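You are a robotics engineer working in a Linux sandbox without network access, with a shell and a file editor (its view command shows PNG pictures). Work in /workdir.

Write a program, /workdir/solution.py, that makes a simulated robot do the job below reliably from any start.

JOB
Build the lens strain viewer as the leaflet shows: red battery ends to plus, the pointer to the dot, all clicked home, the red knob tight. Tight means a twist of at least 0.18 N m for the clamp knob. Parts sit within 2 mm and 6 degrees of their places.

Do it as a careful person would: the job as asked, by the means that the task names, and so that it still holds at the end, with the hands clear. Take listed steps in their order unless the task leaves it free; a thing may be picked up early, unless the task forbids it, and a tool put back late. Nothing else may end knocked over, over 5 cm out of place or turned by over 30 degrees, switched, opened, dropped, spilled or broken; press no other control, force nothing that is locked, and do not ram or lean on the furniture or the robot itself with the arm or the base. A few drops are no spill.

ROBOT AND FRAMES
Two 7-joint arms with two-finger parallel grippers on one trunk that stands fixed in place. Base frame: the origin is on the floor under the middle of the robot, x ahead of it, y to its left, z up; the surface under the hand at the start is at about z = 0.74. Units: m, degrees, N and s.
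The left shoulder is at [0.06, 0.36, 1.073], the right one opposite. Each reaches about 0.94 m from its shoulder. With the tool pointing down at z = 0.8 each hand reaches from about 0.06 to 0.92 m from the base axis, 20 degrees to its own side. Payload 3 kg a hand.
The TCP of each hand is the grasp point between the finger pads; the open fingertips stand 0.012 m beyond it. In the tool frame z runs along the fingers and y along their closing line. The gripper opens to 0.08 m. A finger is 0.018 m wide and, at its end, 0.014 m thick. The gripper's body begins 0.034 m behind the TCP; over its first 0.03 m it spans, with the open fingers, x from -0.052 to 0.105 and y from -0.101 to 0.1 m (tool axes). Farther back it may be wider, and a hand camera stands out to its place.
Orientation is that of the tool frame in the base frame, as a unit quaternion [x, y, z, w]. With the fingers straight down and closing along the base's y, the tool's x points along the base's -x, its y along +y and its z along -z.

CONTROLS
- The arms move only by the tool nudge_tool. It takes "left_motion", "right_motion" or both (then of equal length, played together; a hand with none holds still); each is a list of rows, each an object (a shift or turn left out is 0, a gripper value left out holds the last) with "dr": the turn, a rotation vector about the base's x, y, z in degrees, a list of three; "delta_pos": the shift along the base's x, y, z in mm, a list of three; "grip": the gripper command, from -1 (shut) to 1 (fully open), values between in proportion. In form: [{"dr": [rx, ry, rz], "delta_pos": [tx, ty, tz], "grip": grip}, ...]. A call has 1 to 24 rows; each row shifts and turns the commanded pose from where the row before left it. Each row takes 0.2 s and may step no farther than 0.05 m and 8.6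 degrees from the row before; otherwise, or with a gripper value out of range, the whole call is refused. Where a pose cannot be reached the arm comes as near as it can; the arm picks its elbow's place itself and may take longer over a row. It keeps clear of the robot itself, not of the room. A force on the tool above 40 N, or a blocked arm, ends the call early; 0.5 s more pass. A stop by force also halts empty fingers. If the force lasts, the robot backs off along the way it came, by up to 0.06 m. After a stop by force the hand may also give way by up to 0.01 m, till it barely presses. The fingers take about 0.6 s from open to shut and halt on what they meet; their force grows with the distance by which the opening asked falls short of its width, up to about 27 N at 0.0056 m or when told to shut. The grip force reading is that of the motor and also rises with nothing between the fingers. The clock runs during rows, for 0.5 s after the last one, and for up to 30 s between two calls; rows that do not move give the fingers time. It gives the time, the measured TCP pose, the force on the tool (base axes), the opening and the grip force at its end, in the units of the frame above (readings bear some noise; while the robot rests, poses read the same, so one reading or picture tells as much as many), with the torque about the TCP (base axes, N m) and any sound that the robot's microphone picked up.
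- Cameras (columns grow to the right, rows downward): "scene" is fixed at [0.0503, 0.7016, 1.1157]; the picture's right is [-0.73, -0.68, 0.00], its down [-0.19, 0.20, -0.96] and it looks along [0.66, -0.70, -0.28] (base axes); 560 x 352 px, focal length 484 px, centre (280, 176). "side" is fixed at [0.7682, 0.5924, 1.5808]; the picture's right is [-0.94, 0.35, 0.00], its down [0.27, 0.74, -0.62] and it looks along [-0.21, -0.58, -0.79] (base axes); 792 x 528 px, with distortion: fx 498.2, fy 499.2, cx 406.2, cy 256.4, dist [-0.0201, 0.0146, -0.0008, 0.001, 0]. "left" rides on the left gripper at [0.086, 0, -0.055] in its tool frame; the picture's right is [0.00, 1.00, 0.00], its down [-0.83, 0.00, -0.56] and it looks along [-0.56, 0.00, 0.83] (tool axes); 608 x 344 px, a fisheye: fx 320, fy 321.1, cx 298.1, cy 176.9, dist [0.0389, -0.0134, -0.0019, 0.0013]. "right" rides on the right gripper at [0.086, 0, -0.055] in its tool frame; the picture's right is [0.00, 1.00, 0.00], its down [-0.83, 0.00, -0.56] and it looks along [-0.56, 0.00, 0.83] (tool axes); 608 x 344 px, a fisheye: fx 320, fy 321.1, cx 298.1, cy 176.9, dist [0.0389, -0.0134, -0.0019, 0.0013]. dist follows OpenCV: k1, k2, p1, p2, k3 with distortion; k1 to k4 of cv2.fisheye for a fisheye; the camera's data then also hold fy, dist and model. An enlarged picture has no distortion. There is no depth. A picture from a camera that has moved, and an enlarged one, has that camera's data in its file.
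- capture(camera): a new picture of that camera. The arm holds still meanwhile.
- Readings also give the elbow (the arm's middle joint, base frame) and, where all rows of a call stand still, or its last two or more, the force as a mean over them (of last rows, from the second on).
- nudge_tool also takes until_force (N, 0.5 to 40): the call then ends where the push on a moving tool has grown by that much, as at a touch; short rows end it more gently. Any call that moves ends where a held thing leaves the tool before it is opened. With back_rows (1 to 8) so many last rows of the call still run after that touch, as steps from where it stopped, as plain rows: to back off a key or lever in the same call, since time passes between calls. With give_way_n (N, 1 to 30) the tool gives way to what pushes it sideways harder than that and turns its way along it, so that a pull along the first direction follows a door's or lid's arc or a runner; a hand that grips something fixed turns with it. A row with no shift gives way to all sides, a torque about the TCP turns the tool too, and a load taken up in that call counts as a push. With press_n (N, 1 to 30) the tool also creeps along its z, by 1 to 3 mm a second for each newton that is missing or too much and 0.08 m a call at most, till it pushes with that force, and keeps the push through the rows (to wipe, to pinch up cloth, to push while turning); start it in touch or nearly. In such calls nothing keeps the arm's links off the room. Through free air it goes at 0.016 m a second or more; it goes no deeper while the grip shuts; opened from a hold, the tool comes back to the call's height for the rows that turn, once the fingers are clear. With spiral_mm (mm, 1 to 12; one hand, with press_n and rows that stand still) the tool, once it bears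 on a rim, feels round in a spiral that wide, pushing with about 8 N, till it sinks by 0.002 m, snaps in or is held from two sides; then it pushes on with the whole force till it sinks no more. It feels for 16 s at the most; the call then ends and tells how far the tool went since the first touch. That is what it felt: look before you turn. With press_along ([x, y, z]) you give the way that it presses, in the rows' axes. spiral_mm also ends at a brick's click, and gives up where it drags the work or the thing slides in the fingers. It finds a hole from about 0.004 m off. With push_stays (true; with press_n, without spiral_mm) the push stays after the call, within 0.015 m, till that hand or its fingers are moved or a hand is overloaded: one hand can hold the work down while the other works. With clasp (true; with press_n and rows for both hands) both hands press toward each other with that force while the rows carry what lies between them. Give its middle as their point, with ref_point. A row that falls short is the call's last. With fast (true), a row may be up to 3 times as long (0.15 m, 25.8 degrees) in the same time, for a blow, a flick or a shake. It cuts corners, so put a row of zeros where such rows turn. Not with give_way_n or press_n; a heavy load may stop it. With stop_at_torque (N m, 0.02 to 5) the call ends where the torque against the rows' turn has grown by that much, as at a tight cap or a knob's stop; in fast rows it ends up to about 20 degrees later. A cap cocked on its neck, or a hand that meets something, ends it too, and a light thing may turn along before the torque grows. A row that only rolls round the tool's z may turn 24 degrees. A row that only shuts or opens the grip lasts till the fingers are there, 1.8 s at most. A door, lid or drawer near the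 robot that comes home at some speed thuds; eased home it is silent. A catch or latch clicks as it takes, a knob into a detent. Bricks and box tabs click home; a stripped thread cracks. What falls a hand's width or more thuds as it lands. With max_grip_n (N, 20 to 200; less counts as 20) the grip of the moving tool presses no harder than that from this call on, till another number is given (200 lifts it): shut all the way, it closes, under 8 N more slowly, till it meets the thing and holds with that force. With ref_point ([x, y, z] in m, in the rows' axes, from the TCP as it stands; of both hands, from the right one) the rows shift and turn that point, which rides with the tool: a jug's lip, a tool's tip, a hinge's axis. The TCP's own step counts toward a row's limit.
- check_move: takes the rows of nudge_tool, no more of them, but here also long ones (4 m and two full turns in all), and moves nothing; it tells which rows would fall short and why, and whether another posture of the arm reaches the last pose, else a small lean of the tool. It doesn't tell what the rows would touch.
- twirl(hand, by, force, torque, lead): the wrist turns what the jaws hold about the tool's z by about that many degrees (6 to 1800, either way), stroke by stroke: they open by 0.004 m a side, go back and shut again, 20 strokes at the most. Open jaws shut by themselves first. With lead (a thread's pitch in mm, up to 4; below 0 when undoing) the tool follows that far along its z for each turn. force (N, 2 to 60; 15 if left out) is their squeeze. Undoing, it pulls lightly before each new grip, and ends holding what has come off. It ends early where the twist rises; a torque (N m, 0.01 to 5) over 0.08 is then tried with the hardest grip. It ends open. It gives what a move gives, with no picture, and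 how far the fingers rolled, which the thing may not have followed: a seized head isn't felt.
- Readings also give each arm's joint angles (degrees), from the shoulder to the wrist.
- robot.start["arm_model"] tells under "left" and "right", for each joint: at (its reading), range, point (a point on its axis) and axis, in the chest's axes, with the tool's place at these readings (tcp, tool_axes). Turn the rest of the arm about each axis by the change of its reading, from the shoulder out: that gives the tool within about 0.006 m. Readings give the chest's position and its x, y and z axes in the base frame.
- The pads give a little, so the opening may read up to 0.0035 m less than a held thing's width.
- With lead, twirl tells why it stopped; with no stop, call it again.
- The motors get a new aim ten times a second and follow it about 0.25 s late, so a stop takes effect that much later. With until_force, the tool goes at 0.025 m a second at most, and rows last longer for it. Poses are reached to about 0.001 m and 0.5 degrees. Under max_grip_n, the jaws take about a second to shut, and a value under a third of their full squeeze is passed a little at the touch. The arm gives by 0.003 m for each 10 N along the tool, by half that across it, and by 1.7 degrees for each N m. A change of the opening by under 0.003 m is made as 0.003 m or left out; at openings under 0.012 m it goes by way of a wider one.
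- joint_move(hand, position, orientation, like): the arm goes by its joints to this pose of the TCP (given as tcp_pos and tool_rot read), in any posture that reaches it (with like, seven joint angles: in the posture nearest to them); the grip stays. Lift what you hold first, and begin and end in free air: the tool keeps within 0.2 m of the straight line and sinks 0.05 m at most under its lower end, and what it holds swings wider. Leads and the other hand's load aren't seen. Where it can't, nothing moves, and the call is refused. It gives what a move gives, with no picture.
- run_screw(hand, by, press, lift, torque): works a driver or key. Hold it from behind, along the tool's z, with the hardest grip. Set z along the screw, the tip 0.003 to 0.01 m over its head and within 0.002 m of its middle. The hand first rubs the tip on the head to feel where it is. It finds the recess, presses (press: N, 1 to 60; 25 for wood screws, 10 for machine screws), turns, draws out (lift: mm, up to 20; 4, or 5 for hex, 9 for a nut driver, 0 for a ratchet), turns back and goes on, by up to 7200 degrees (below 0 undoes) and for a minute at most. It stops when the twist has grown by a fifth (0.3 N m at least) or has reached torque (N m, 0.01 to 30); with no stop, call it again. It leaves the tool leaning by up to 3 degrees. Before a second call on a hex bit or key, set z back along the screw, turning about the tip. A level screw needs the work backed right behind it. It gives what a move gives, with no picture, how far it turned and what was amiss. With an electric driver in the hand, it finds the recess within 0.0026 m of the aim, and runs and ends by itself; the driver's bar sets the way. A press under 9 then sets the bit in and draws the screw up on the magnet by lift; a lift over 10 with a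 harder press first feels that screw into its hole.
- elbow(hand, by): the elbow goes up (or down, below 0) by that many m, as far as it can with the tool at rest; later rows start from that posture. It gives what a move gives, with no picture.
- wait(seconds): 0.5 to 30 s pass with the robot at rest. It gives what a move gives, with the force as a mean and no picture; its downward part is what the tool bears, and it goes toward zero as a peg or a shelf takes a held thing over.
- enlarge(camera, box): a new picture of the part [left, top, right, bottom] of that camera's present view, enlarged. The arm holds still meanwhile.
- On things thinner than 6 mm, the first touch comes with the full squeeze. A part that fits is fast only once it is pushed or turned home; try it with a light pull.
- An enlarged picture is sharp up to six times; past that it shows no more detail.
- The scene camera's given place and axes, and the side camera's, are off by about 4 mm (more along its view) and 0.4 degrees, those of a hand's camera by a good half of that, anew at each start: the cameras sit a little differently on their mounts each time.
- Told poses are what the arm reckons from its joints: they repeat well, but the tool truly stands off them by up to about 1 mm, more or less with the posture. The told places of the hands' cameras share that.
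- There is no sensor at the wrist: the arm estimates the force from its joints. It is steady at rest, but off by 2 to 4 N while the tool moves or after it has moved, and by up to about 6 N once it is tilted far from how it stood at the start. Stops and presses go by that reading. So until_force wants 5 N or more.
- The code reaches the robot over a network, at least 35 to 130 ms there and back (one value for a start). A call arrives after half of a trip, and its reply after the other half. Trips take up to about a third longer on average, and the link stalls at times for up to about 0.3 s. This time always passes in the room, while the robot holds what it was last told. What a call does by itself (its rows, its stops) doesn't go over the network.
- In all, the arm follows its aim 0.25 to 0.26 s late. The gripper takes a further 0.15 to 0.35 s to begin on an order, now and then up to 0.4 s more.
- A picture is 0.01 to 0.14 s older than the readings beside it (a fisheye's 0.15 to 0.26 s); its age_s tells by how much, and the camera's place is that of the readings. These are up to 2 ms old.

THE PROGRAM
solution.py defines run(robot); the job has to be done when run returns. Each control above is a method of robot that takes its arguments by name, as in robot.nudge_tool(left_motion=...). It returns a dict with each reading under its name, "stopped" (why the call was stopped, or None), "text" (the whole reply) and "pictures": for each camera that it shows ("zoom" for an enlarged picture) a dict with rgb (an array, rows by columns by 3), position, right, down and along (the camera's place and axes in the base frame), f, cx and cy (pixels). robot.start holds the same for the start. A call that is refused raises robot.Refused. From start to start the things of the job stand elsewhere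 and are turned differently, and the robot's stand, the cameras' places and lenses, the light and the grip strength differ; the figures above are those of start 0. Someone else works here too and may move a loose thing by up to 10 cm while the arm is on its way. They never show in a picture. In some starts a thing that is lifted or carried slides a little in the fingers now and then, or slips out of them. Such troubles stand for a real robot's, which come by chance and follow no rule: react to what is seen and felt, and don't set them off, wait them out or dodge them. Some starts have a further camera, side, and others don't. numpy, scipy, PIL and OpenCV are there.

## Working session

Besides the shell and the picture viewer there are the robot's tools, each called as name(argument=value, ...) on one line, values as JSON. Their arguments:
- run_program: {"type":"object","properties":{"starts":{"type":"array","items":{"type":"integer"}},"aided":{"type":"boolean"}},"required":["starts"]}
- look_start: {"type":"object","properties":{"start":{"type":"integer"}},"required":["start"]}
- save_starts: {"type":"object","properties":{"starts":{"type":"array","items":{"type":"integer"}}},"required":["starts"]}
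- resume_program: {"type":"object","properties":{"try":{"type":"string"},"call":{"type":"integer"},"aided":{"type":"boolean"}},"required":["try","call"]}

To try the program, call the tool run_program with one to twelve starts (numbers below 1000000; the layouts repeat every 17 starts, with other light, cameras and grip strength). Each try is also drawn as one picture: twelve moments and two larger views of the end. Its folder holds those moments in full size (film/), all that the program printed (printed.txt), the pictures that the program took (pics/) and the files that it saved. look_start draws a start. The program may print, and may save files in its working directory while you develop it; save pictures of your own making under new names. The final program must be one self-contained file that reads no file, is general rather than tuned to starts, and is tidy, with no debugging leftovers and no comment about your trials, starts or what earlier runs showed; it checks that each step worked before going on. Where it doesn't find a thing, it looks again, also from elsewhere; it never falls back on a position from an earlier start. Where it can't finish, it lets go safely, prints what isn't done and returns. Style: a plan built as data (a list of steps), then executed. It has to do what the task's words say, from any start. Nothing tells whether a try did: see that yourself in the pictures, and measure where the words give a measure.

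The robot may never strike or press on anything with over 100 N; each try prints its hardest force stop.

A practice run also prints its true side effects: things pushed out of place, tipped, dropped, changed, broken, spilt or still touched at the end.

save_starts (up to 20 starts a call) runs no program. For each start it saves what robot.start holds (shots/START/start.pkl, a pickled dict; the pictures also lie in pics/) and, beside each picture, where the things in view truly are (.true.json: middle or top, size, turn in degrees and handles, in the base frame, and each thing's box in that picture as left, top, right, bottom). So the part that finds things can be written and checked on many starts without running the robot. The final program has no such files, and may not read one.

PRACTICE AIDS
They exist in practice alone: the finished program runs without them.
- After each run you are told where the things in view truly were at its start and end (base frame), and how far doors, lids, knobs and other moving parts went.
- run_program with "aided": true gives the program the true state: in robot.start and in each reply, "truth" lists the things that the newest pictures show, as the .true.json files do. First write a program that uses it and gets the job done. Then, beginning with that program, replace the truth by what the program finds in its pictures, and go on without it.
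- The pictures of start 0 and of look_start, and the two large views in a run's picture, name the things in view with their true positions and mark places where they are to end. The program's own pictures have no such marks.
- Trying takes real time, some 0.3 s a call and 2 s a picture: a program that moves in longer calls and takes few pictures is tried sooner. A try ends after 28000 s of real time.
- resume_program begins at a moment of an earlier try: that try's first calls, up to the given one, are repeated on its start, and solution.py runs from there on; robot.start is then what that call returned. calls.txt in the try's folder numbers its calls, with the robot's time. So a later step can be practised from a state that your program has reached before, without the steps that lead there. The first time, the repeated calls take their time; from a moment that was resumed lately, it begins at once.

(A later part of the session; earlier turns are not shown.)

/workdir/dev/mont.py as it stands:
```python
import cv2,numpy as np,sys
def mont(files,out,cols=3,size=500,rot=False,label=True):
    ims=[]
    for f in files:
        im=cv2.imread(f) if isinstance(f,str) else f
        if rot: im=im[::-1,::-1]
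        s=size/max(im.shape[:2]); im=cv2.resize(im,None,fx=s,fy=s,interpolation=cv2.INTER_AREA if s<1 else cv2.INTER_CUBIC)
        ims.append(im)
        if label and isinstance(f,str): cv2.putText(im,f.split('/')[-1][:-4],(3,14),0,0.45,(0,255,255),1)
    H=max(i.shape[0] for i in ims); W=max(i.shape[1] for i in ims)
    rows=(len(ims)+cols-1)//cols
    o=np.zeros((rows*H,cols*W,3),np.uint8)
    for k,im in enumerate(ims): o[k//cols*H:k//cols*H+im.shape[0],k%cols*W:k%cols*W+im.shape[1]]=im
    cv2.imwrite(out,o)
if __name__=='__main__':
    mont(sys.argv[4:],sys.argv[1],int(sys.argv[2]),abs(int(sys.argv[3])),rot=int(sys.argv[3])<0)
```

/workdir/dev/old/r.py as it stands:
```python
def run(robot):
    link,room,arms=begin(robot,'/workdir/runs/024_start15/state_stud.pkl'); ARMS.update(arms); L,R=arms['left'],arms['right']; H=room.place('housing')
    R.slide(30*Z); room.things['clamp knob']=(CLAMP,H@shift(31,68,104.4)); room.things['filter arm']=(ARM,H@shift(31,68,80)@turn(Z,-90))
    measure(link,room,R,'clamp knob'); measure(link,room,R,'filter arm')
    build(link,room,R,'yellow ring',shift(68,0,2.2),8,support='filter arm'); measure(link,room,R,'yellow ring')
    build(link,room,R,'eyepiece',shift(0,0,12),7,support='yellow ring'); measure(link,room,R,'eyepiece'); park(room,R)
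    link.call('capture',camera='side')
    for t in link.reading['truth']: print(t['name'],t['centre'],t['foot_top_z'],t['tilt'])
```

```bash
cd /workdir; for r in 067_start273 068_start273; do echo == $r; cat runs/$r/printed.txt | cut -c1-260; done; cat dev/lib.py; cat dev/hooks.py; cat dev/r.py
```

```text
== 067_start273
start swivel -2.8 armyaw -93.0 tilt 0 col [657.  74. 829.] 180.0 knob (890.0, -176.0) tcp [658.8  73.1 894.7] F [ 1.   1.9 -0.7] gap 42.1
---- back 120 off 0
twirl -120 rolled -120.0 None swivel -2.8 armyaw -93.0 tilt 0 col [657.  74. 829.] 180.0 knob (890.0, -58.0) tcp [658.3  73.  895. ] F [0.5 2.2 0.3] gap 42.1
down swivel -2.8 armyaw -93.0 tilt 0 col [657.  74. 829.] 180.0 knob (890.0, -58.0) tcp [657.2   7.1 872.5] F [0.4 2.1 0.3] gap 78.1
grip 60 swivel -1.4 armyaw -92.0 tilt 1 col [657.  74. 829.] 180.0 knob (890.0, -58.0) tcp [657.2   7.1 872.3] F [0.6 2.1 0.1] gap 60.1
grip 57 swivel 0.0 armyaw -91.0 tilt 1 col [657.  74. 829.] 180.0 knob (890.0, -58.0) tcp [657.2   7.1 872.3] F [0.6 2.2 0. ] gap 57.1
grip 0 swivel 0.0 armyaw -91.0 tilt 1 col [657.  74. 829.] 180.0 knob (890.0, -58.0) tcp [657.2   7.  872.3] F [0.5 2.1 0. ] gap 54.8
open swivel 0.0 armyaw -91.0 tilt 1 col [657.  74. 829.] 180.0 knob (890.0, -58.0) tcp [657.2   7.  872.3] F [ 0.3  2.  -0.1] gap 77.7
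twirl 900 rolled 113.0 the twist at the wrist rose to the torqu swivel -1.4 armyaw -90.0 tilt 0 col [656.  75. 829.] -179.0 knob (890.0, -170.0) tcp [656.5  74.7 898.3] F [-0.1  2.6  1.4] gap 41.8
---- back 120 off -4
twirl -120 rolled -120.0 None swivel 0.0 armyaw -90.0 tilt 1 col [655.  75. 829.] -179.0 knob (890.0, -50.0) tcp [656.4  74.  898.9] F [1.9 2.6 2.7] gap 42.0
down swivel 0.0 armyaw -90.0 tilt 1 col [655.  75. 829.] -179.0 knob (890.0, -50.0) tcp [651.1   6.7 871.3] F [1.4 1.6 3.1] gap 78.0
grip 60 swivel -1.4 armyaw -93.0 tilt 0 col [655.  75. 829.] -179.0 knob (890.0, -50.0) tcp [651.2   6.7 871.5] F [1.6 1.5 3.1] gap 60.0
grip 57 swivel -2.8 armyaw -93.0 tilt 0 col [655.  75. 829.] -179.0 knob (890.0, -50.0) tcp [652.1   6.6 871.7] F [4.  3.1 2.4] gap 57.4
grip 0 swivel -2.9 armyaw -93.0 tilt 0 col [655.  74. 829.] -179.0 knob (890.0, -50.0) tcp [652.8   6.3 871.8] F [6.  2.4 2.7] gap 55.0
open swivel -2.8 armyaw -91.0 tilt 1 col [656.  74. 829.] -179.0 knob (890.0, -50.0) tcp [652.9   6.3 871.8] F [1.3 2.5 2.2] gap 78.0
twirl 900 rolled 113.0 the twist at the wrist rose to the torqu swivel -1.4 armyaw -91.0 tilt 0 col [655.  75. 829.] -179.0 knob (890.0, -178.0) tcp [656.4  74.3 898. ] F [0.7 1.8 1.8] gap 42.9
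---- back 180 off 0
twirl -180 rolled -180.0 None swivel -1.4 armyaw -91.0 tilt 1 col [655.  75. 829.] -179.0 knob (890.0, -4.0) tcp [656.7  73.7 898.9] F [1.5 1.9 1.5] gap 41.8
down swivel -1.4 armyaw -91.0 tilt 1 col [655.  75. 829.] -179.0 knob (890.0, -4.0) tcp [655.5   7.3 871.2] F [1.7 1.5 3.7] gap 77.8
grip 60 swivel -1.4 armyaw -91.0 tilt 1 col [655.  75. 829.] -179.0 knob (890.0, -4.0) tcp [655.5   7.3 871.3] F [1.8 1.5 3.7] gap 59.8
grip 57 swivel 0.0 armyaw -91.0 tilt 1 col [655.  75. 829.] -179.0 knob (890.0, -4.0) tcp [655.5   7.3 871.3] F [1.6 1.5 3.9] gap 56.9
grip 0 swivel 0.0 armyaw -91.0 tilt 1 col [655.  75. 829.] -179.0 knob (890.0, -4.0) tcp [655.5   7.3 871.3] F [1.8 1.5 3.9] gap 54.8
open swivel 0.0 armyaw -91.0 tilt 1 col [655.  75. 829.] -179.0 knob (890.0, -4.0) tcp [655.5   7.3 871.3] F [1.6 1.5 3.8] gap 77.7
twirl 900 rolled 164.0 the twist at the wrist rose to the torqu swivel 0.0 armyaw -90.0 tilt 0 col [654.  75. 829.] -179.0 knob (890.0, -173.0) tcp [655.3  74.5 898.9] F [1.5 1.9 1.5] gap 43.0
---- back 90 off -4
twirl -90 rolled -90.0 None swivel 0.0 armyaw -90.0 tilt 0 col [654.  75. 829.] -179.0 knob (890.0, -84.0) tcp [656.1  74.3 899.1] F [2.1 2.1 2.9] gap 42.0
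down swivel 0.0 armyaw -90.0 tilt 0 col [654.  75. 829.] -179.0 knob (890.0, -84.0) tcp [650.6   7.2 871.7] F [1.8 2.8 2.6] gap 78.0
grip 60 swivel -1.4 armyaw -92.0 tilt 0 col [654.  75. 829.] -179.0 knob (890.0, -84.0) tcp [650.5   7.2 871.7] F [2.2 2.6 2.8] gap 60.0
grip 57 swivel -1.4 armyaw -93.0 tilt 0 col [654.  75. 829.] -179.0 knob (890.0, -84.0) tcp [651.1   7.  872. ] F [4.3 1.8 2.5] gap 57.4
grip 0 swivel -2.8 armyaw -93.0 tilt 0 col [654.  75. 829.] -179.0 knob (890.0, -84.0) tcp [651.8   6.9 872. ] F [6.8 2.5 1.8] gap 55.0
open swivel -1.4 armyaw -92.0 tilt 0 col [654.  75. 829.] -179.0 knob (890.0, -84.0) tcp [652.    6.9 872. ] F [1.8 2.  1.8] gap 78.0
twirl 900 rolled 88.0 the twist at the wrist rose to the torqu swivel -1.4 armyaw -92.0 tilt 0 col [654.  75. 829.] -179.0 knob (890.0, -172.0) tcp [654.8  75.  898.1] F [1.3 2.5 0.6] gap 42.8
---- back 120 off 0
twirl -120 rolled -120.0 None swivel -1.4 armyaw -91.0 tilt 1 col [654.  75. 829.] -179.0 knob (890.0, -51.0) tcp [655.1  74.5 898.6] F [ 2.5  2.  -0.7] gap 42.0
down swivel -1.4 armyaw -91.0 tilt 1 col [654.  75. 829.] -179.0 knob (890.0, -51.0) tcp [653.6   6.9 872.1] F [0.  1.3 3.6] gap 78.0
grip 60 swivel -1.4 armyaw -91.0 tilt 1 col [654.  75. 829.] -179.0 knob (890.0, -51.0) tcp [653.5   6.9 872.1] F [-0.3  1.3  3.8] gap 60.0
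grip 57 swivel -1.4 armyaw -91.0 tilt 1 col [654.  75. 829.] -179.0 knob (890.0, -51.0) tcp [653.5   6.9 872.1] F [-0.2  1.2  3.7] gap 57.0
grip 0 swivel -1.4 armyaw -91.0 tilt 1 col [654.  75. 829.] -179.0 knob (890.0, -51.0) tcp [653.6   6.8 872.1] F [-0.1  1.3  3.7] gap 54.9
open swivel -1.4 armyaw -91.0 tilt 1 col [654.  75. 829.] -179.0 knob (890.0, -51.0) tcp [653.6   6.8 872.1] F [-0.2  1.2  3.6] gap 77.8
twirl 900 rolled 113.0 the twist at the wrist rose to the torqu swivel -1.4 armyaw -91.0 tilt 0 col [654.  76. 829.] -179.0 knob (890.0, -169.0) tcp [654.6  75.3 898.7] F [1.1 1.  2.1] gap 42.0
== 068_start273
start swivel 0.0 armyaw -90.0 tilt 2 col [659.  73. 829.] -180.0 knob (896.0, -160.0) tcp [659.4  73.  903.3] F [1.1 2.6 2.9] gap 26.7
twirl 900 rolled 900.0 None swivel 0.0 armyaw -90.0 tilt 2 col [659.  73. 829.] -180.0 knob (893.0, 20.0) tcp [659.4  73.  900.6] F [2.  1.9 0.1] gap 42.0
twirl 900 rolled 900.0 None swivel 0.0 armyaw -90.0 tilt 2 col [659.  73. 829.] -180.0 knob (891.0, -160.0) tcp [659.2  73.1 896.4] F [2.2 2.1 0.8] gap 42.1
---- z 897
twirl 900 rolled 354.0 the twist at the wrist rose to the torqu swivel 0.0 armyaw -90.0 tilt 0 col [658.  73. 829.] -180.0 knob (890.0, -175.0) tcp [659.1  73.2 897.6] F [1.2 2.  0.3] gap 42.6
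twirl -360 rolled -360.0 None swivel 0.0 armyaw -90.0 tilt 2 col [658.  74. 829.] -180.0 knob (890.0, -179.0) tcp [658.8  73.9 899.8] F [1.3 2.2 1.6] gap 42.0
---- z 895.5
twirl 900 rolled 334.0 the twist at the wrist rose to the torqu swivel 0.0 armyaw -89.0 tilt 0 col [658.  74. 829.] -179.0 knob (890.0, -169.0) tcp [658.8  74.2 895.1] F [0.3 2.7 0.3] gap 42.0
twirl -360 rolled -360.0 None swivel 1.4 armyaw -89.0 tilt 2 col [657.  74. 829.] -179.0 knob (890.0, -179.0) tcp [658.1  74.1 900.1] F [0.8 1.7 0.9] gap 42.0
---- z 894.5
twirl 900 rolled 333.0 the twist at the wrist rose to the torqu swivel 0.0 armyaw -90.0 tilt 0 col [659.  75. 829.] -179.0 knob (890.0, 162.0) tcp [659.2  75.6 894.7] F [-0.4  1.7  0. ] gap 42.0
twirl -360 rolled -191.0 the twist at the wrist rose to the torqu swivel 1.4 armyaw -90.0 tilt 0 col [658.  76. 829.] -179.0 knob (890.0, 164.0) tcp [658.9  75.2 900.6] F [1.6 0.9 1.5] gap 41.8
---- z 893.5
twirl 900 rolled 2.0 the twist at the wrist rose to the torqu swivel 1.4 armyaw -90.0 tilt 0 col [658.  76. 829.] -179.0 knob (890.0, 164.0) tcp [658.2  77.1 894.7] F [1.3 2.1 0.2] gap 42.1
twirl -360 rolled -360.0 None swivel 0.0 armyaw -90.0 tilt 0 col [659.  76. 829.] -179.0 knob (890.0, 166.0) tcp [659.4  74.6 900.2] F [1.4 1.6 2.3] gap 41.8
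---- z 901.5
twirl 900 rolled 17.0 the twist at the wrist rose to the torqu swivel 0.0 armyaw -90.0 tilt 0 col [659.  76. 829.] -179.0 knob (890.0, 166.0) tcp [659.1  76.2 903. ] F [2.2 0.6 2.5] gap 42.0
twirl -360 rolled -251.0 the twist at the wrist rose to the torqu swivel 1.4 armyaw -90.0 tilt 0 col [659.  76. 829.] -179.0 knob (890.0, 170.0) tcp [659.9  75.6 900.2] F [2.  2.1 0.5] gap 42.8
---- z 902.5
twirl 900 rolled 15.0 the twist at the wrist rose to the torqu swivel 1.4 armyaw -90.0 tilt 0 col [659.  76. 829.] -179.0 knob (890.0, 170.0) tcp [658.8  76.7 903.4] F [2.4 0.7 2. ] gap 41.8
twirl -360 rolled -165.0 the twist at the wrist rose to the torqu swivel 0.0 armyaw -90.0 tilt 0 col [659.  76. 829.] -179.0 knob (890.0, 172.0) tcp [659.7  76.4 899.2] F [1.6 1.7 1.7] gap 42.0
import glob,pickle,sys
sys.path.insert(0,'/workdir/dev')
from mont import mont
from tools import ortho
for _f in sorted(glob.glob('/workdir/src/[a-y]_*.py')):
    exec(compile(open(_f).read(),_f,'exec'))
np.set_printoptions(precision=2,suppress=True,linewidth=200)
def overlay(view,items,zoom=1,others=(),gain=1.3):
    im=(255*(view.rgb[:,:,::-1]/255.)**(1/gain)).astype(np.uint8)
    im=cv2.resize(im,None,fx=zoom,fy=zoom,interpolation=cv2.INTER_CUBIC)
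    for shape,T in items:
        p,w=visible_edges(view,shape,T,others)
        for u in (view.project(apply(T,p))+0.5)*zoom-0.5: cv2.circle(im,tuple(np.round(u*16).astype(int)),12,(255,0,255),-1,cv2.LINE_AA,4)
    return im
def rect(view,T,ur,vr,res,grid=10,gain=1.3):
    pic=dict(rgb=view.rgb,position=view.eye/1000,right=view.T[:3,0],down=view.T[:3,1],along=view.T[:3,2],f=view.f,cx=view.centre[0]+.5,cy=view.centre[1]+.5)
    return ortho(pic,T[:3,3]/1000,T[:3,0],T[:3,1],np.array(ur)/1000,np.array(vr)/1000,res/1000,grid/1000,gain)
def load(run):
    run=glob.glob('/workdir/runs/%s*'%run)[0] if not run.startswith('/') else run
    E=[]
    with open(run+'/log.pkl','rb') as f:
        while True:
            try: E.append(pickle.load(f))
            except EOFError: break
    pics=sorted(glob.glob(run+'/pics/*_zoom.png'),key=lambda p:int(p.split('/')[-1].split('_')[0]))[-len(E):]
    V=[]
    for i,(e,p) in enumerate(zip(E,pics)):
        v=View.__new__(View); v.__dict__.update(e); v.rgb=np.ascontiguousarray(cv2.imread(p)[:,:,::-1]); v.blurred={}; v.maps=None; v.hand=fingers(v.tool,v.gap); v.file=p; v.index=i
        V.append(v)
    for v in V:
        if getattr(v,'cast',None) is None: v.cast=table_tint([u for u in V if u.side==v.side][0].rgb)
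    return V

import json
def truths(s):
    """all things of layout s (start positions), name -> list of dicts"""
    out={}
    def add(t):
        L=out.setdefault(t['name'],[])
        if all(np.linalg.norm(np.subtract(t['centre'],u['centre']))>0.005 for u in L): L.append(t)
    for f in glob.glob(f'/workdir/shots/{s%17}/pics/*.true.json'):
        j=json.load(open(f))
        for t in (j if isinstance(j,list) else j['things']): add(t)
    return out
def tpose(t,shape):
    """pose from a truth entry, for upright things"""
    c=np.array(t['centre'])*1000; n=t['name']
    if shape is BATTERY: return frame(c,turn(Z,t['yaw'])[:3,0],Z)
    if shape is HOUSING: return shift(c[0],c[1],778)
    if 'board' in n: return shift(c[0],c[1],752)@turn(Z,t['yaw']+90)
    if 'leaflet' in n: return shift(c[0],c[1],740)@turn(Z,t['yaw']+90)@shift(-96.5)
    return shift(*c)@turn(Z,t['yaw'])@shift(*-shape.middle)@shift(z=3.9*(shape is LAMP))
SH={'battery':BATTERY,'battery cover':COVER,'dimmer knob':DIMMER,'lamp module':LAMP,'diffuser cup':CUP,'teal filter ring':TEAL,'square column':COLUMN,'filter arm':ARM,'clamp knob':CLAMP,'yellow filter ring':YELLOW,'eyepiece':EYEPIECE,
'viewer housing':HOUSING,'left strain viewer parts board':LEFT_BOARD,'right strain viewer parts board':RIGHT_BOARD,'strain viewer leaflet':LEAFLET}
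def edgepic(v,shape,T,others=(),size=500,width=.5):
    im=(255*(v.rgb[:,:,::-1]/255.)**(1/1.4)).astype(np.uint8); p,w=visible_edges(v,shape,T,others); px,ac,wt=match_edges(v,T,p,w,max(width,.8)); u=v.project(apply(T,p))
    miss=((u-px)*ac).sum(1)/v.scale(apply(T,p))
    for a,m,k in zip(u,miss,wt): cv2.circle(im,tuple(np.round(a*16).astype(int)),24,(255,0,0) if k<.3 else (0,255,0) if abs(m)<.25 else (0,0,255),-1,cv2.LINE_AA,4)
    return cv2.resize(im,(size,size),interpolation=cv2.INTER_AREA)
def sheet(ims,cols,name='a'):
    ims=ims+[ims[0]*0]*(-len(ims)%cols); cv2.imwrite('/workdir/pics/%s.png'%name,np.vstack([np.hstack(ims[i:i+cols]) for i in range(0,len(ims),cols)]))
SHP={'housing':HOUSING,'left board':LEFT_BOARD,'right board':RIGHT_BOARD,'leaflet':LEAFLET}
def offline(run,part,things=None):
    """a Builder without a robot, from a saved state"""
    st=pickle.load(open(glob.glob('/workdir/runs/%s*/state_%s.pkl'%(run,part.replace(' ','_')))[0],'rb'))
    class R: start=st['start']
    b=Builder(R); b.room.things={n:(SHP.get(n) or kind_of(n).shape,T) for n,T in (things or st['things']).items()}; b.room.area=st['area']; b.room.built=list(st['built'])
    return b
STEP={s.part:s for s in PLAN}
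def put(b,v,load=None):
    """puts the offline builder's arm where it was at a view"""
    arm=b.arms[v.side=='right']; r=b.link.reading=dict(b.link.reading); arm.aim=v.tool
    r[v.side+'_joint angles']=v.joints; r[v.side+'_finger_gap']=v.gap/1000; r[v.side+'_tcp_pos']=v.tool[:3,3]/1000; r[v.side+'_tool_rot']=Rotation.from_matrix(v.tool[:3,:3]).as_quat()
    return arm
def plain(run,numbers,arm,gap=0):
    """views of a run without hooks"""
    V=[]
    for n in numbers:
        f=glob.glob('/workdir/runs/%s*/pics/%03d_zoom.png'%(run,n))[0]; j=json.load(open(f[:-3]+'json')); j['rgb']=np.ascontiguousarray(cv2.imread(f)[:,:,::-1])
        v=View(j); v.tool=v.T@inverse(LENS); v.T=v.T@arm.mount; v.hand,v.cast,v.index=fingers(v.tool,gap),arm.cast,n; V.append(v)
    return V
def restore(b,run,part):
    st=pickle.load(open(glob.glob('/workdir/runs/%s*/state_%s.pkl'%(run,part.replace(' ','_')))[0],'rb'))
    for a in b.arms: a.mount,a.cast,_=st['arms'][a.side]

# ---- dev hooks (not in the final program)
import pickle, os, time, sys
np.set_printoptions(precision=1,suppress=True,linewidth=220)
DEV=dict(calls=0,looks=0,tag='',b=None,start=None,resume=None,t0=time.time())
NM={'battery':'battery','cover':'battery cover','dimmer knob':'dimmer knob','lamp':'lamp module','diffuser cup':'diffuser cup','teal ring':'teal filter ring','column':'square column','filter arm':'filter arm','clamp knob':'clamp knob','yellow ring':'yellow filter ring','eyepiece':'eyepiece'}
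_LOGF=open('log.txt','w')
def LOG(*a): print('[%d %.0f]'%(DEV['calls'],DEV['b'].link.reading['clock'] if DEV['b'] else 0),*a,file=_LOGF,flush=True)
_print=print
def print(*a,**k):
    _print(*a,**k)
    if 'file' not in k: LOG('##',*a)
def vs_truth(name,T):
    kind=kind_of(name); c=apply(T,kind.shape.middle-[0,0,3.9*(kind.shape is LAMP)]); L=[t for t in DEV['b'].link.reading.get('truth') or [] if t['name']==NM[kind.name]]
    s='at %s tilt %.0f yaw %.0f'%(c.round(),angle(T[:3,2],Z),heading(T[:3,0]))
    if not L: return s
    t=min(L,key=lambda t:np.linalg.norm(np.array(t['centre'])*1000-c)); return s+' | err %s true tilt %s yaw %.0f'%((c-np.array(t['centre'])*1000).round(1),t['tilt'],t['yaw'])
_look=Arm.look
def _logged_look(self,point,radius):
    v=_look(self,point,radius); DEV['calls']+=1; b=DEV['b']
    e=dict(tag=DEV['tag']+':'+sys._getframe(1).f_code.co_name,side=self.side,T=v.T,tool=v.tool,gap=self.gap,f=v.f,centre=v.centre,mount=self.mount,point=np.array(point),radius=radius,call=DEV['calls'],cast=v.cast,
           clock=self.link.reading['clock'],truth=self.link.reading.get('truth'),joints=self.joints,load=self.load and (self.load.name,self.load.T),things={n:T for n,(s,T) in b.room.things.items()},area=b.room.area)
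    with open('log.pkl','ab') as f: pickle.dump(e,f)
    v.index=DEV['looks']; DEV['looks']+=1
    return v
Arm.look=_logged_look
_call=Link.call
def _logged_call(self,name,**k):
    try: r=_call(self,name,**k)
    finally: DEV['calls']+=1
    odd=[l for l in r['text'].split('\n') if 'leant' in l or l.startswith('heard') or (l.startswith('stopped') and 'as much as was asked' not in l)]
    if odd or name=='twirl' or 'spiral_mm' in k: LOG('    !',name,[l for l in r['text'].split('\n') if not l.startswith(('left','right','chest','clock','truth','stops so'))],*([np.array(r[k['hand']+'_tcp_pos'])*1000,r[k['hand']+'_moment']] if name=='twirl' else []))
    return r
Link.call=_logged_call
_fit=fit
def fit(shape,start,views,*a,**k):
    m=_fit(shape,start,views,*a,**k); f=sys._getframe(1); who=f.f_code.co_name
    if who=='<genexpr>': who=f.f_back.f_code.co_name
    if who in('pick','sight_support','fit_housing'):
        LOG('    fit',who,'#'+','.join(str(v.index) for v in views),'%.2f'%m.share,np.r_[apply(m.T,shape.middle)-apply(start,shape.middle),untwist(m.T@inverse(start))[3:]])
    return m
_fit_about=fit_about
def fit_about(shape,start,views,*a,**k):
    m=_fit_about(shape,start,views,*a,**k); who=sys._getframe(1).f_code.co_name
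    if who in('sight_support','fit_housing'): LOG('    fit',who,'#'+','.join(str(v.index) for v in views),'%.2f'%m.share,np.r_[apply(m.T,shape.middle)-apply(start,shape.middle),untwist(m.T@inverse(start))[3:]])
    return m
_likeliest=likeliest
def likeliest(views,kind,starts,*a,**k):
    m=_likeliest(views,kind,starts,*a,**k); c=kind.shape.middle
    LOG('    fit',sys._getframe(1).f_code.co_name,'#'+','.join(str(v.index) for v in views),'%.2f'%m.share,np.r_[apply(m.T,c)-apply(starts[0],c),untwist(m.T@inverse(starts[0]))[3:]])
    return m
def wrapm(cls,name,after=None,before=None):
    f=getattr(cls,name)
    def g(self,*a,**k):
        if before: before(self,*a,**k)
        t=time.process_time(); r=f(self,*a,**k)
        if after: after(self,r,time.process_time()-t,*a,**k)
        return r
    setattr(cls,name,g)
def _init(self,r,t,robot):
    DEV['b']=self
    if DEV['resume']:
        st=DEV['resume']; SHP={'housing':HOUSING,'left board':LEFT_BOARD,'right board':RIGHT_BOARD,'leaflet':LEAFLET}
        self.room.things={n:(SHP.get(n) or kind_of(n).shape,T) for n,T in st['things'].items()}; self.room.area=st['area']; self.room.built=list(st['built']); DEV['calls']=st['calls']
        for a in self.arms:
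            a.mount,a.cast,a.aim=st['arms'][a.side]; a.aim=a.tool if a.aim is None else a.aim; self.calibrated.add(a)
            if a.side in st['parked']: self.parked.add(a)
def _pre_init(self,robot):
    if DEV['resume']:
        for k in('arm_model','pictures'): robot.start[k]=DEV['resume']['start'][k]
    DEV['start']=dict(robot.start)
wrapm(Builder,'__init__',_init,_pre_init)
def _save(self,step):
    DEV['tag']=step.part; LOG('=====',step.part,'real %.0f'%(time.time()-DEV['t0']))
    pickle.dump(dict(things={n:T for n,(s,T) in self.room.things.items()},area=self.room.area,built=self.room.built,calls=DEV['calls'],parked=[a.side for a in self.parked],
        arms={a.side:(a.mount,a.cast,a.aim) for a in self.arms},start=DEV['start']),open('state_%s.pkl'%step.part.replace(' ','_'),'wb'))
wrapm(Builder,'fetch',before=_save)
wrapm(Scout,'calibrate',lambda s,r,t,arm,v:LOG('  calibrate',arm.side,r,untwist(arm.mount),untwist(s.room.place('housing'))))
wrapm(Scout,'spot',lambda s,r,t,name,v,h,*a:LOG('  spot',name,h,'#%d..'%v[0].index,'%.0fs'%t,'rating %.2f'%r,vs_truth(name,s.room.place(name)) if name in s.room.things else 'MISSING'))
wrapm(Scout,'inspect',lambda s,r,t,name:LOG('  inspect',name,r and '#'+','.join(str(v.index) for v in r),'%.0fs'%t,vs_truth(name,s.room.place(name)) if r else 'MISSING'))
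wrapm(Builder,'choose',lambda s,r,t,step,m:LOG('  choose',type(r[0]).__name__,r[0].arm.side,'%.0fs price %.0f play %.0f tilt %.0f>%.0f'%(t,r[1].price,r[1].opening-r[1].width,angle((s.room.place(r[0].name)@r[1].grip)[:3,2],-Z),angle((r[1].goal@r[1].grip)[:3,2],-Z)),'goal',r[1].goal[:3,3].round(),'tilt %.0f'%angle(r[1].goal[:3,2],Z)))
wrapm(Builder,'pick',lambda s,r,t,e,h,v:LOG('  picked gap %.1f/%.1f'%(e.arm.gap,h.width)))
wrapm(Builder,'lower',lambda s,r,t,arm,step,goal,feeling:LOG('  lower',r,'height %.1f'%s.height(arm,goal),'off',((arm.tool@arm.load.T)[:2,3]-goal[:2,3]),arm.reading('force')))
_press=Arm.press
def _logged_press(self,enough):
    F=[]; z=self.tool[:3,3]
    def e(): F.append(self.reading('force')); return enough()
    r=_press(self,e); F=np.array(F); LOG('  push',r,'steps %d'%(len(F)-2),'moved',self.tool[:3,3]-z,'max',F[np.abs(F).argmax(0),range(3)]); return r
Arm.press=_logged_press
wrapm(Builder,'confirm',lambda s,r,t,arm,step,goal:LOG('  confirmed',vs_truth(step.part,s.room.place(step.part))))
def resume(path):
    """dev/r.py calls this; then resume_program at the call number that the state holds"""
    DEV['resume']=st=pickle.load(open(path,'rb')); PLAN[:]=[s for s in PLAN if s.part not in st['built']]
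def resume_at(run,part,view,calls):
    """as resume, with the things of a logged view"""
    resume('/workdir/runs/%s/state_%s.pkl'%(run,part)); st=DEV['resume']; f=open('/workdir/runs/%s/log.pkl'%run,'rb')
    for _ in range(view+1): e=pickle.load(f)
    st['things']=e['things']; st['calls']=calls
    st['arms']={s:(m,c,None if s==e['side'] else a) for s,(m,c,a) in st['arms'].items()}
resume('/workdir/runs/051_start222/state_column.pkl'); st=DEV['resume']; st['calls']=497
st['arms']={s:(m,c,None) for s,(m,c,a) in st['arms'].items()}; st['parked']=['right']
_build=Builder.build
def build(self,step):
    if step.part=='column':
        arm=self.arms[0]; T=self.room.things.pop('column')[1]
        arm.load=Load('column',COLUMN,inverse(shift(z=-25)@arm.tool)@T,10.0)
        self.free_hand(arm)
    return _build(self,step)
Builder.build=build
PLAN[:]=PLAN[:2]
```

```bash
cd /workdir; cat src/b_models.py src/c_hand.py; sed -n 1,211p src/d_vision.py
```

```text
# ---------------------------------------------------------------- what stands on the table

TABLE_HEIGHT = 740.0


def housing_shape():
    """The housing, with its origin in the middle of the top face."""
    body = Solid([(0, -38), (7, -38), (8.4, -34.7), (8.4, -1.3), (7.1, 0), (0, 0)], (60.6, 81.6), colour="white")
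    socket = Solid([(0, 0), (19.1, 0), (19.1, 6.7), (18.1, 7.7), (0, 7.7)], at=shift(31), lines=(1,), colour="dark")
    shaft = block(2.25, 3, 0, 8.8, shift(33, -66), outline=False)
    clips = [block(10.3, half, -23, top, shift(-37, y), outline=False, colour="dark")
             for y, half, top in ((0, 3, -5), (-47.5, 3, -9), (-9.5, 3, -9), (9.5, 3, -9), (47.5, 3, -9))]
    marks = [mark(disc(2), 14, -66, 0), mark(bar(6.15, 6.15), 31, 68, -1.3), mark(bar(24.9, 54.2), -37, 0, -1.3)]
    for x, z in ((-3, 0), (-19.5, -22.9), (-54.5, -22.9)):
        marks += [mark(cross(4.5, 0.8), x, y, z) for y in (-45.15, 12.2)]
        marks += [mark(bar(0.8, 3.5), x, y, z) for y in (45.15, -12.2)]
    cuts = [block(25.2, 54.5, -23, 20, shift(-37)), block(6.4, 6.4, -20, 20, shift(31, 68))]
    return Shape([body, socket, shaft, *clips], cuts, marks, step=2.5)


def board_shape(fixtures):
    """A parts board, with its origin in the middle of the top face."""
    blocks = [block(dx, dy, 0, top, shift(x, y)) for x, y, dx, dy, top in fixtures]
    return Shape([block(125, 125, -12, 0), *blocks], step=4)


HOUSING = housing_shape()
OVER_BAY = Shape([block(28, 59, 0, 4, shift(-37))], step=8)
CRADLES = [(-92.2 + x, y, dx, 2.9, top) for y in (-13.8, 24.1, 61.2, 99.1)
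           for x, dx, top in ((-9.2, 1.8, 12.6), (0, 9, 4.4), (9.2, 1.8, 12.6))]
LEFT_BOARD = board_shape([(70, -80, 16, 16, 18), (76, 4.5, 26.5, 4, 7), (76, 89.2, 16, 4, 7), *CRADLES])
RIGHT_BOARD = board_shape([(-85, 85, 10, 14, 8), (74.7, 82.5, 2.4, 2.4, 8)])
LEAFLET = Shape([block(3, 214, -3, 300, shift(2) @ turn(Y, 27), colour="any"),
                 block(60, 205, 0, 130, shift(134), colour="any")], step=8)


# ---------------------------------------------------------------- the parts, with z up as they sit when built in

def lathe(colour, *profile, **more):
    return Solid(profile, colour=colour, **more)


def pane(radius, low, high):
    """A glass or a filter, in which any colour may show."""
    return lathe("any", (0, low), (radius, low), (radius, high), (0, high), outline=False)


BATTERY = Shape([lathe("blue", (0, -25.25), (6.75, -25.25), (7.25, -24.75), (7.25, 10.5), (0, 10.5), lines=(3,)),
                 lathe("red", (0, 10.5), (7.25, 10.5), (7.25, 23), (6.75, 23.5), (0, 23.5)),
                 lathe(None, (0, 23.5), (2.3, 23.5), (2.3, 25.25), (0, 25.25), outline=False)], step=1)
COVER = Shape([block(59, 28, 3.3, 6.3, round_by=3, colour="dark"),
               Solid([(0, 0), (0.3, 0), (1.8, 1.5), (1.8, 3.3), (0, 3.3)], (52.7, 23.1), colour="dark"),
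               block(17.3, 4.1, 6.3, 17.3, round_by=1.5, colour="dark")], step=2)
DIMMER = Shape([lathe("dark", (0, 0), (11.2, 0), (12, 0.8), (12, 15), (11, 16), (0, 16))], step=1)
LAMP = Shape([lathe("green", (0, 0), (12.5, 0), (13, 0.5), (13, 11.9), (11.7, 13.2), (0, 13.2)),
              lathe("yellow", (0, 13.2), (7, 13.2), (6.2, 14.5), (0, 14.5), lines=(1,))], step=1)
PIN_AXIS, PIN_RADIUS = np.array([(0, 6, z) for z in np.arange(-6.5, 0, 0.5)]), 1.4  # one of the lamp's two pins
CUP = Shape([lathe("white", (0, 24), (19.7, 24), (19.7, 1.2), (20.9, 0), (23, 0), (23, 26.6), (21.6, 28), (0, 28))],
            step=1.3)
TEAL = Shape([lathe("teal", (0, 7.5), (18, 7.5), (19, 9), (23.6, 9), (23.6, 1), (24.6, 0), (27.5, 0), (27.5, 12.5),
                    (18.8, 12.5), (18.8, 10.8), (0, 10.8), lines=(2, 9)), pane(18.8, 9, 10.8)], step=1.5)
COLUMN = Shape([block(6, 6, 0, 15.7, colour="white"), block(8, 8, 15.7, 90.6, colour="white"),
                block(12, 12, 90.6, 96.2, colour="white"), block(5, 5, 96.2, 119, colour="white"),
                lathe(None, (0, 119), (2.85, 119), (2.85, 134), (1.9, 135), (0, 135))], step=1.5)
ARM = Shape([lathe("dark", (21.5, 5), (21.5, 0), (27.8, 0), (27.8, 10.2), (21.5, 10.2), (21.5, 5), at=shift(68)),
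             block(13.5, 12.6, 0, 23.6, round_by=4.7, colour="dark"),
             block(18, 12.5, 0, 10.2, shift(26), colour="dark")],
            [block(5.3, 5.3, -5, 30)], [mark(bar(5.3, 5.3), 0, 0, 23.6)], step=2)
CLAMP = Shape([lathe("red", (3.3, 5), (3.3, 0), (8.8, 0), (8.8, 5.1), (13.7, 5.1), (13.7, 15.2), (3.3, 15.2), (3.3, 5),
                     lines=(1, 6))], step=1)
YELLOW = Shape([lathe("yellow", (0, 2.8), (17.9, 2.8), (17.9, 0), (19.5, 0), (21.1, 1.6), (21.1, 8), (26, 8), (26, 19),
                      (19, 19), (17.9, 17.9), (17.9, 6), (0, 6)), pane(17.9, 2.8, 6)], step=1.5)
EYEPIECE = Shape([lathe("dark", (0, 11), (13.9, 11), (13.9, 0), (16.3, 0), (17.4, 1.1), (17.4, 7), (21, 7), (21, 18.6),
                        (24, 28), (21, 28), (17, 18.8), (14, 18.8), (14, 16), (0, 16), lines=(1, 12)),
                  pane(13.9, 11, 16)], step=1.3)


# ---------------------------------------------------------------- the hand, in its tool frame

LENS = frame((86, 0, -55), (-0.5624, 0, 0.8269), Y)
FINGER = Shape([block(9, 7.25, -6, 12, shift(y=7.25), round_by=1),
                block(10, 4, -11, 11, shift(0, 16, -14) @ turn(X, 30)),
                block(11, 7.5, -35, -22, shift(y=18.5))])
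PALM = Shape([block(20, 104, -158, -34, round_by=5),
              block(13, 18, -82, -43, shift(-40)),
              block(13, 15, -25, 1, LENS @ turn(Z, 90)),
              block(32, 6, -6, 6, shift(52, 0, -82) @ turn(Y, -22)),
              Solid([(0, -290), (46, -290), (46, -105), (0, -105)])], step=4)


def fingers(tool, gap):
    return [(FINGER, tool @ turn(Z, a) @ shift(y=gap / 2)) for a in (0, 180)]


def finger_points(gap):
    one = FINGER.points + gap / 2 * Y
    return np.r_[one, one * (1, -1, 1)]


def upright(place, yaw=0.0, pitch=0.0):
    """A tool pose with the fingers down; a pitch above 0 raises the camera's side."""
    return shift(*place) @ turn(Z, yaw) @ turn(Y, 180 + pitch)


def looking_at(point, distance, yaw, pitch):
    """The tool pose that puts a point on the camera's axis."""
    return upright(point - apply(upright((0, 0, 0), yaw, pitch) @ LENS, (0, 0, distance)), yaw, pitch)


# ---------------------------------------------------------------- pictures

class View:
    """An enlarged picture, which has no distortion, with the pose of its camera."""

    def __init__(self, picture):
        u, _, vt = np.linalg.svd(np.c_[picture["right"], picture["down"], picture["along"]])
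        self.T = pose(np.array(picture["position"]) * 1000, u @ vt)
        self.rgb = np.asarray(picture["rgb"])
        self.f, self.centre = picture["f"], np.array([picture["cx"], picture["cy"]]) - 0.5
        self.blurred, self.maps = {}, None
        self.tool, self.hand, self.cast = None, [], None

    @property
    def eye(self):
        return self.T[:3, 3]

    def project(self, points):
        p = (np.asarray(points, float) - self.eye) @ self.T[:3, :3]
        return self.centre + self.f * p[..., :2] / np.maximum(p[..., 2:], 1.0)

    def rays(self, pixels):
        p = (np.asarray(pixels, float) - self.centre) / self.f
        return unit(np.concatenate([p, np.ones_like(p[..., :1])], -1) @ self.T[:3, :3].T)

    def on_level(self, pixels, z):
        ray = self.rays(pixels)
        return self.eye + ray * (z - self.eye[2]) / np.minimum(ray[..., 2:], -0.05)

    def scale(self, points):
        """Pixels per mm at these points."""
        return self.f / np.maximum((np.asarray(points, float) - self.eye) @ self.T[:3, 2], 1.0)

    def holds(self, pixels, margin=3):
        return ((pixels > margin) & (pixels < np.array(self.rgb.shape[1::-1]) - 1 - margin)).all(-1)

    def sample(self, pixels, blur=1.0):
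        """Log colours at a two-dimensional array of pixels."""
        level = max(0, int(round(2 * np.log2(blur / 0.7))))
        if level not in self.blurred:
            smooth = cv2.GaussianBlur(self.rgb.astype(np.float32), (0, 0), 0.7 * 2 ** (level / 2))
            self.blurred[level] = np.log(smooth + 25)
        pixels = pixels.astype(np.float32)
        return cv2.remap(self.blurred[level], pixels[..., 0], pixels[..., 1], cv2.INTER_LINEAR,
                         borderMode=cv2.BORDER_REPLICATE)

    def colours(self):
        if self.maps is None:
            self.maps = colour_maps(self.rgb, self.cast)
            hidden = cv2.dilate(self.cover(self.hand), np.ones((21, 21), np.uint8))
            self.maps["seen"] = 1 - hidden.astype(np.float32)
        return self.maps

    def cover(self, bodies, colours=None):
        """The pixels on which the bodies, or their pieces of these colours, fall."""
        mask = np.zeros(self.rgb.shape[:2], np.uint8)
        for shape, T in bodies:
            for colour, piece in shape.pieces:
                points = apply(T, piece)
                points = points[(points - self.eye) @ self.T[:3, 2] > 10]
                if len(points) and (colours is None or colour in colours):
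                    cv2.fillConvexPoly(mask, cv2.convexHull(self.project(points).round().astype(np.int32)), 1)
        return mask

    def read(self, picture, points):
        """A map's values where a two-dimensional array of points falls; 0 outside the picture."""
        pixels = self.project(points).astype(np.float32)
        return cv2.remap(picture, pixels[..., 0], pixels[..., 1], cv2.INTER_LINEAR)


def ramp(value, none, full):
    return np.clip((value - none) / (full - none), 0, 1)


def tints(rgb):
    """Red over green, blue over green and brightness, as logarithms."""
    r, g, b = cv2.split(np.log(cv2.GaussianBlur(rgb.astype(np.float32), (0, 0), 1) + 4))
    return r - g, b - g, (r + g + b) / 3


def table_tint(rgb):
    """How a camera renders the green table, from a picture that shows much of it."""
    tint = np.stack(tints(rgb)[:2], -1).reshape(-1, 2)
    tint = tint[(tint[:, 0] < 0.07) & (tint[:, 1] < 0.02) & (tint.sum(1) < -0.08)]
    for reach in (0.15, 0.06, 0.03):
        tint = tint[np.linalg.norm(tint - np.median(tint, 0), axis=1) < reach]
    return np.median(tint, 0)


def colour_maps(rgb, cast):
    """For each colour of the job, how well each pixel agrees with it, from 0 to 1."""
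    red, blue, light = tints(rgb)
    red, blue = red - cast[0], blue - cast[1]
    glare = ramp(light, 5.35, 5.45)
    table = ramp(np.hypot(red - 0.01, blue + 0.01), 0.11, 0.06) * (1 - glare)
    wood = ramp(red - blue, 0.26, 0.36) * ramp(np.abs(red + 0.7 * blue - 0.13), 0.2, 0.12) * ramp(blue, -0.65, -0.5)
    sums = [cv2.GaussianBlur(cv2.resize(m, None, fx=0.125, fy=0.125, interpolation=cv2.INTER_AREA), (0, 0), 9)
            for m in (table * light + wood * (light - 0.25), table + wood)]
    ground = (sums[0] + 0.05 * (sums[0].sum() + 5) / (sums[1].sum() + 1)) / (sums[1] + 0.05)
    light = light - cv2.resize(ground, light.shape[::-1])
    grey = ramp(red, -0.12, -0.04) * ramp(blue, 0.36, 0.26) * ramp(red + blue, 0, 0.08)
    grey = (1 - table) * ramp(red - blue, 0.36, 0.26) * np.maximum(grey, glare)
    black = ramp(light + 0.3 * table, -0.35, -0.65) * ramp(np.hypot(red - 0.2, blue + 0.05), 0.42, 0.32)
    pale = np.maximum(ramp(light - 2.5 * (blue - red + 0.1), -0.15, 0.1), glare)
    return {"table": table * (1 - black), "wood": wood * ramp(light, -0.5, -0.2), "grey": grey,
            "white": grey * pale, "dark": np.maximum(black, grey * (1 - pale)),
            "blue": ramp(blue, 0.25, 0.4) * ramp(blue - red, 0.2, 0.4),
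            "red": ramp(red, 0.5, 0.7) * ramp(red + blue, 0.1, 0.35),
            "yellow": ramp(red + blue, -0.12, -0.25) * ramp(red, -0.02, 0.08) * ramp(blue, -0.25, -0.35),
            "green": ramp(red + blue, -0.15, -0.3) * ramp(red, 0.08, -0.02) * ramp(blue - 0.15 * red, -0.1, -0.18),
            "teal": ramp(red, -0.1, -0.25) * ramp(blue - 0.15 * red, -0.18, -0.1) * ramp(blue + 0.2 * red, 0.3, 0.2)}


def visible_edges(view, shape, T, others=()):
    """The points and directions, in the shape's frame, of the edges that the view should show."""
    points, ways = shape.edges(apply(inverse(T), view.eye))
    world = apply(T, points)
    keep = view.holds(view.project(world))
    keep[keep] = in_sight(world[keep], view.eye, [(shape, T), *others])
    if view.hand:
        keep[keep] = in_sight(world[keep], view.eye, view.hand, 0.5)
    return points[keep], ways[keep]


def match_edges(view, T, points, ways, width):
    """Seeks each edge point within `width` mm across its edge.

    Gives the pixels found, the unit directions across the edges and a weight for each, 0 where none shows. An edge has
    to stand out from the picture's grain, which is measured as the difference between three parallel search lines.
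    """
    if len(points) == 0:
        return np.zeros((0, 2)), np.zeros((0, 2)), np.zeros(0)
    world = apply(T, points)
    pixels, scale = view.project(world), view.scale(world)
    along = unit(view.project(apply(T, points + 0.1 * ways)) - pixels)
    across = along[:, ::-1] * (1, -1)
    pitch = max(0.5, width * np.median(scale) / 10)
    count = int(np.ceil(max(width * np.median(scale), 1.5) / pitch)) + 2
    offsets = np.arange(-count, count + 1) * pitch
    line = pixels[:, None] + offsets[:, None] * across[:, None]
    spread = np.maximum(0.3 * scale, 1)[:, None, None] * along[:, None]
    colours = np.stack([view.sample(line + k * spread, 0.7 * pitch) for k in (-1, 0, 1)])
    rises = (colours[:, :, 2:] - colours[:, :, :-2]) / (2 * pitch) * max(1.5, pitch)
    slope = np.linalg.norm(rises.mean(0), axis=2)
    faintest = np.maximum(1.6 * np.sqrt(np.median(rises.var(0).sum(2), axis=1)), 0.02)
    before, middle, after = slope[:, :-2], slope[:, 1:-1], slope[:, 2:]
    peaks = np.where((middle >= before) & (middle > after), middle, 0)
    best = (np.sqrt(peaks) * np.exp(-0.5 * (offsets[2:-2] / offsets[-3]) ** 2)).argmax(1)
    a, b, c, strength = (m[np.arange(len(best)), best] for m in (before, middle, after, peaks))
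    offset = offsets[2:-2][best] + pitch * np.clip(0.5 * (a - c) / np.minimum(a - 2 * b + c, -1e-6), -0.5, 0.5)
    return pixels + offset[:, None] * across, across, np.clip((strength - faintest) / 0.06, 0, 1)


Match = namedtuple("Match", "T share surplus")  # the share of the expected edges found; their length less the missing


def fit(shape, start, views, widths=(3, 1.5, 0.8, 0.4), leeway=(20, 20, 20, 30, 30, 30), axes=None, others=(),
        riding=None):
    """Moves a shape from `start` onto its edges in the views.

    `leeway` tells how far the pose may be off, along and about `axes` (else the base's). With `riding`,
    one pose for each view, the shape's pose is meant relative to these.
    """
    axes = np.eye(3) if axes is None else axes[:3, :3]
    riding = riding or [np.eye(4)] * len(views)
    stiffness = 1 / np.array(leeway, float) ** 2
    state, share = np.zeros(6), 0.0

    def placed(v):
        return pose(start[:3, 3] + axes @ v[:3], twist(np.r_[0, 0, 0, axes @ v[3:]])[:3, :3] @ start[:3, :3])

    grain = np.median([1 / view.scale(apply(base @ start, shape.middle)) for view, base in zip(views, riding)])
    for width in np.maximum(widths, 2.5 * grain):
        T = placed(state)
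        edges = [visible_edges(view, shape, base @ T, others) for view, base in zip(views, riding)]
        if sum(len(points) for points, _ in edges) < 12:
            return Match(T, 0.0, 0.0)
        for _ in range(2):
            T = placed(state)
            found = [match_edges(view, base @ T, *e, width) for view, base, e in zip(views, riding, edges)]
            weight = np.concatenate([f[2] for f in found])

            def misses(v):
                parts = []
                for view, base, (points, _), (pixels, across, _) in zip(views, riding, edges, found):
                    world = apply(base @ placed(v), points)
                    parts.append(((view.project(world) - pixels) * across).sum(1) / view.scale(world))
                return np.concatenate(parts)

            miss = misses(state)
            slopes = np.stack([(misses(state + 0.01 * e) - miss) / 0.01 for e in np.eye(6)], 1)
            step = np.zeros(6)
            for spread in (0.6, 0.4, 0.25, 0.25):
                w = weight / (1 + ((miss + slopes @ step) / (spread * width)) ** 2) ** 2 / max(width, 0.7) ** 2
                step = -np.linalg.solve(slopes.T @ (slopes * w[:, None]) + np.diag(stiffness),
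                                        slopes.T @ (w * miss) + stiffness * state)
            state = state + step
            share = np.mean(np.minimum(2 * weight, 1) * (np.abs(miss + slopes @ step) < max(0.45, 0.35 * width)))
    return Match(placed(state), share, (2 * share - 1) * len(miss) * shape.step)


def fit_about(shape, start, views, reach, enough, *settings, **more):
    """Fits a shape whose parallel edges invite a false match: from starts all round, till the share is enough."""
    matches = []
    for x, y in sorted(product((0, -reach, reach), repeat=2), key=np.linalg.norm):
        matches.append(fit(shape, shift(x, y) @ start, views, *settings, **more))
        if matches[-1].share > enough:
            break
    return max(matches, key=lambda match: match.share)
```

```bash
cd /workdir; ls runs/064_start273 runs/064_start273/film | head -40; cat runs/064_start273/printed.txt; sed -n '540,580p' runs/064_start273/calls.txt | cut -c1-220; cat dev/lp.py
```

```text
runs/064_start273:
calls.txt
film
film.png
pics
printed.txt
solution.py

runs/064_start273/film:
00_0s.png
01_44s.png
02_71s.png
03_151s.png
04_187s.png
05_291s.png
06_362s.png
07_510s.png
08_633s.png
09_869s.png
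10_1052s.png
11_1204s.png
battery 1: built in
battery 2: built in
cover: built in
dimmer knob: built in
lamp: built in
diffuser cup: built in
teal ring: built in
column: built in
filter arm: built in
clamp knob: built in
yellow ring: built in
eyepiece: built in
540 895.0 s nudge_tool
541 896.0 s nudge_tool
542 898.0 s nudge_tool
543 899.2 s nudge_tool
544 901.4 s joint_move
545 902.2 s nudge_tool
546 902.3 s enlarge
547 905.1 s nudge_tool
548 905.9 s nudge_tool
549 906.0 s enlarge
550 908.3 s enlarge
551 909.8 s nudge_tool
552 910.6 s nudge_tool
553 911.5 s nudge_tool
554 912.3 s nudge_tool
555 913.1 s nudge_tool
556 913.9 s nudge_tool
557 916.4 s nudge_tool
558 978.8 s twirl
559 1052.1 s twirl
560 1103.0 s twirl
561 1105.0 s nudge_tool
562 1105.1 s enlarge
563 1108.0 s joint_move
564 1109.9 s joint_move
565 1111.1 s nudge_tool
566 1111.9 s nudge_tool
567 1112.0 s enlarge
568 1114.5 s joint_move
569 1115.3 s nudge_tool
570 1115.4 s enlarge
571 1117.3 s nudge_tool
572 1120.4 s joint_move
573 1121.2 s nudge_tool
574 1121.3 s enlarge
575 1122.3 s nudge_tool
576 1123.1 s nudge_tool
577 1124.0 s nudge_tool
578 1124.8 s nudge_tool
579 1125.6 s nudge_tool
580 1128.2 s nudge_tool
"""list pictures of a clean run: python dev/lp.py RUN first last"""
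import json,glob,sys,numpy as np
for f in sorted(glob.glob('/workdir/runs/%s/pics/*zoom.json'%sys.argv[1]),key=lambda f:int(f.split('/')[-1].split('_')[0])):
    n=int(f.split('/')[-1].split('_')[0])
    if int(sys.argv[2])<=n<=int(sys.argv[3]):
        j=json.load(open(f)); print(n,*np.round(np.array(j['position'])*1000).astype(int),'f%d'%j['f'],end=' | ')
print()
```

```bash
cd /workdir; ls runs/*/log.pkl | tr '\n' ' '; df -h /workdir | tail -1; ls runs/*/state_clamp_knob.pkl | wc -l
```

```text
runs/006_start0/log.pkl runs/006_start13/log.pkl runs/009_start8/log.pkl runs/010_start2/log.pkl runs/011_start2/log.pkl runs/012_start17/log.pkl runs/012_start18/log.pkl runs/012_start19/log.pkl runs/012_start20/log.pkl runs/012_start21/log.pkl runs/012_start22/log.pkl runs/012_start23/log.pkl runs/012_start24/log.pkl runs/012_start25/log.pkl runs/013_start13/log.pkl runs/015_start15/log.pkl runs/016_start15/log.pkl runs/017_start15/log.pkl runs/018_start15/log.pkl runs/019_start15/log.pkl runs/020_start15/log.pkl runs/024_start15/log.pkl runs/025_start15/log.pkl runs/028_start15/log.pkl runs/029_start15/log.pkl runs/030_start34/log.pkl runs/030_start36/log.pkl runs/030_start47/log.pkl runs/030_start48/log.pkl runs/033_start51/log.pkl runs/033_start52/log.pkl runs/033_start53/log.pkl runs/033_start54/log.pkl runs/033_start64/log.pkl runs/033_start65/log.pkl runs/034_start71/log.pkl runs/034_start72/log.pkl runs/034_start73/log.pkl runs/034_start74/log.pkl runs/034_start75/log.pkl runs/034_start76/log.pkl runs/035_start68/log.pkl runs/035_start71/log.pkl runs/035_start76/log.pkl runs/035_start77/log.pkl runs/035_start78/log.pkl runs/035_start79/log.pkl runs/035_start80/log.pkl runs/035_start84/log.pkl runs/036_start86/log.pkl runs/036_start88/log.pkl runs/036_start90/log.pkl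 runs/036_start95/log.pkl runs/036_start98/log.pkl runs/037_start103/log.pkl runs/037_start105/log.pkl runs/037_start107/log.pkl runs/037_start110/log.pkl runs/037_start112/log.pkl runs/037_start115/log.pkl runs/038_start112/log.pkl runs/039_start119/log.pkl runs/039_start121/log.pkl runs/039_start123/log.pkl runs/039_start125/log.pkl runs/039_start128/log.pkl runs/039_start130/log.pkl runs/042_start201/log.pkl runs/043_start201/log.pkl runs/045_start211/log.pkl runs/046_start140/log.pkl runs/046_start141/log.pkl runs/046_start142/log.pkl runs/046_start143/log.pkl runs/046_start144/log.pkl runs/046_start145/log.pkl runs/047_start140/log.pkl runs/047_start141/log.pkl runs/047_start144/log.pkl runs/051_start222/log.pkl runs/052_start222/log.pkl runs/055_start229/log.pkl runs/056_start212/log.pkl runs/056_start229/log.pkl runs/056_start88/log.pkl runs/056_start98/log.pkl /dev/vda        252G   12G   70G  15% /
37
```

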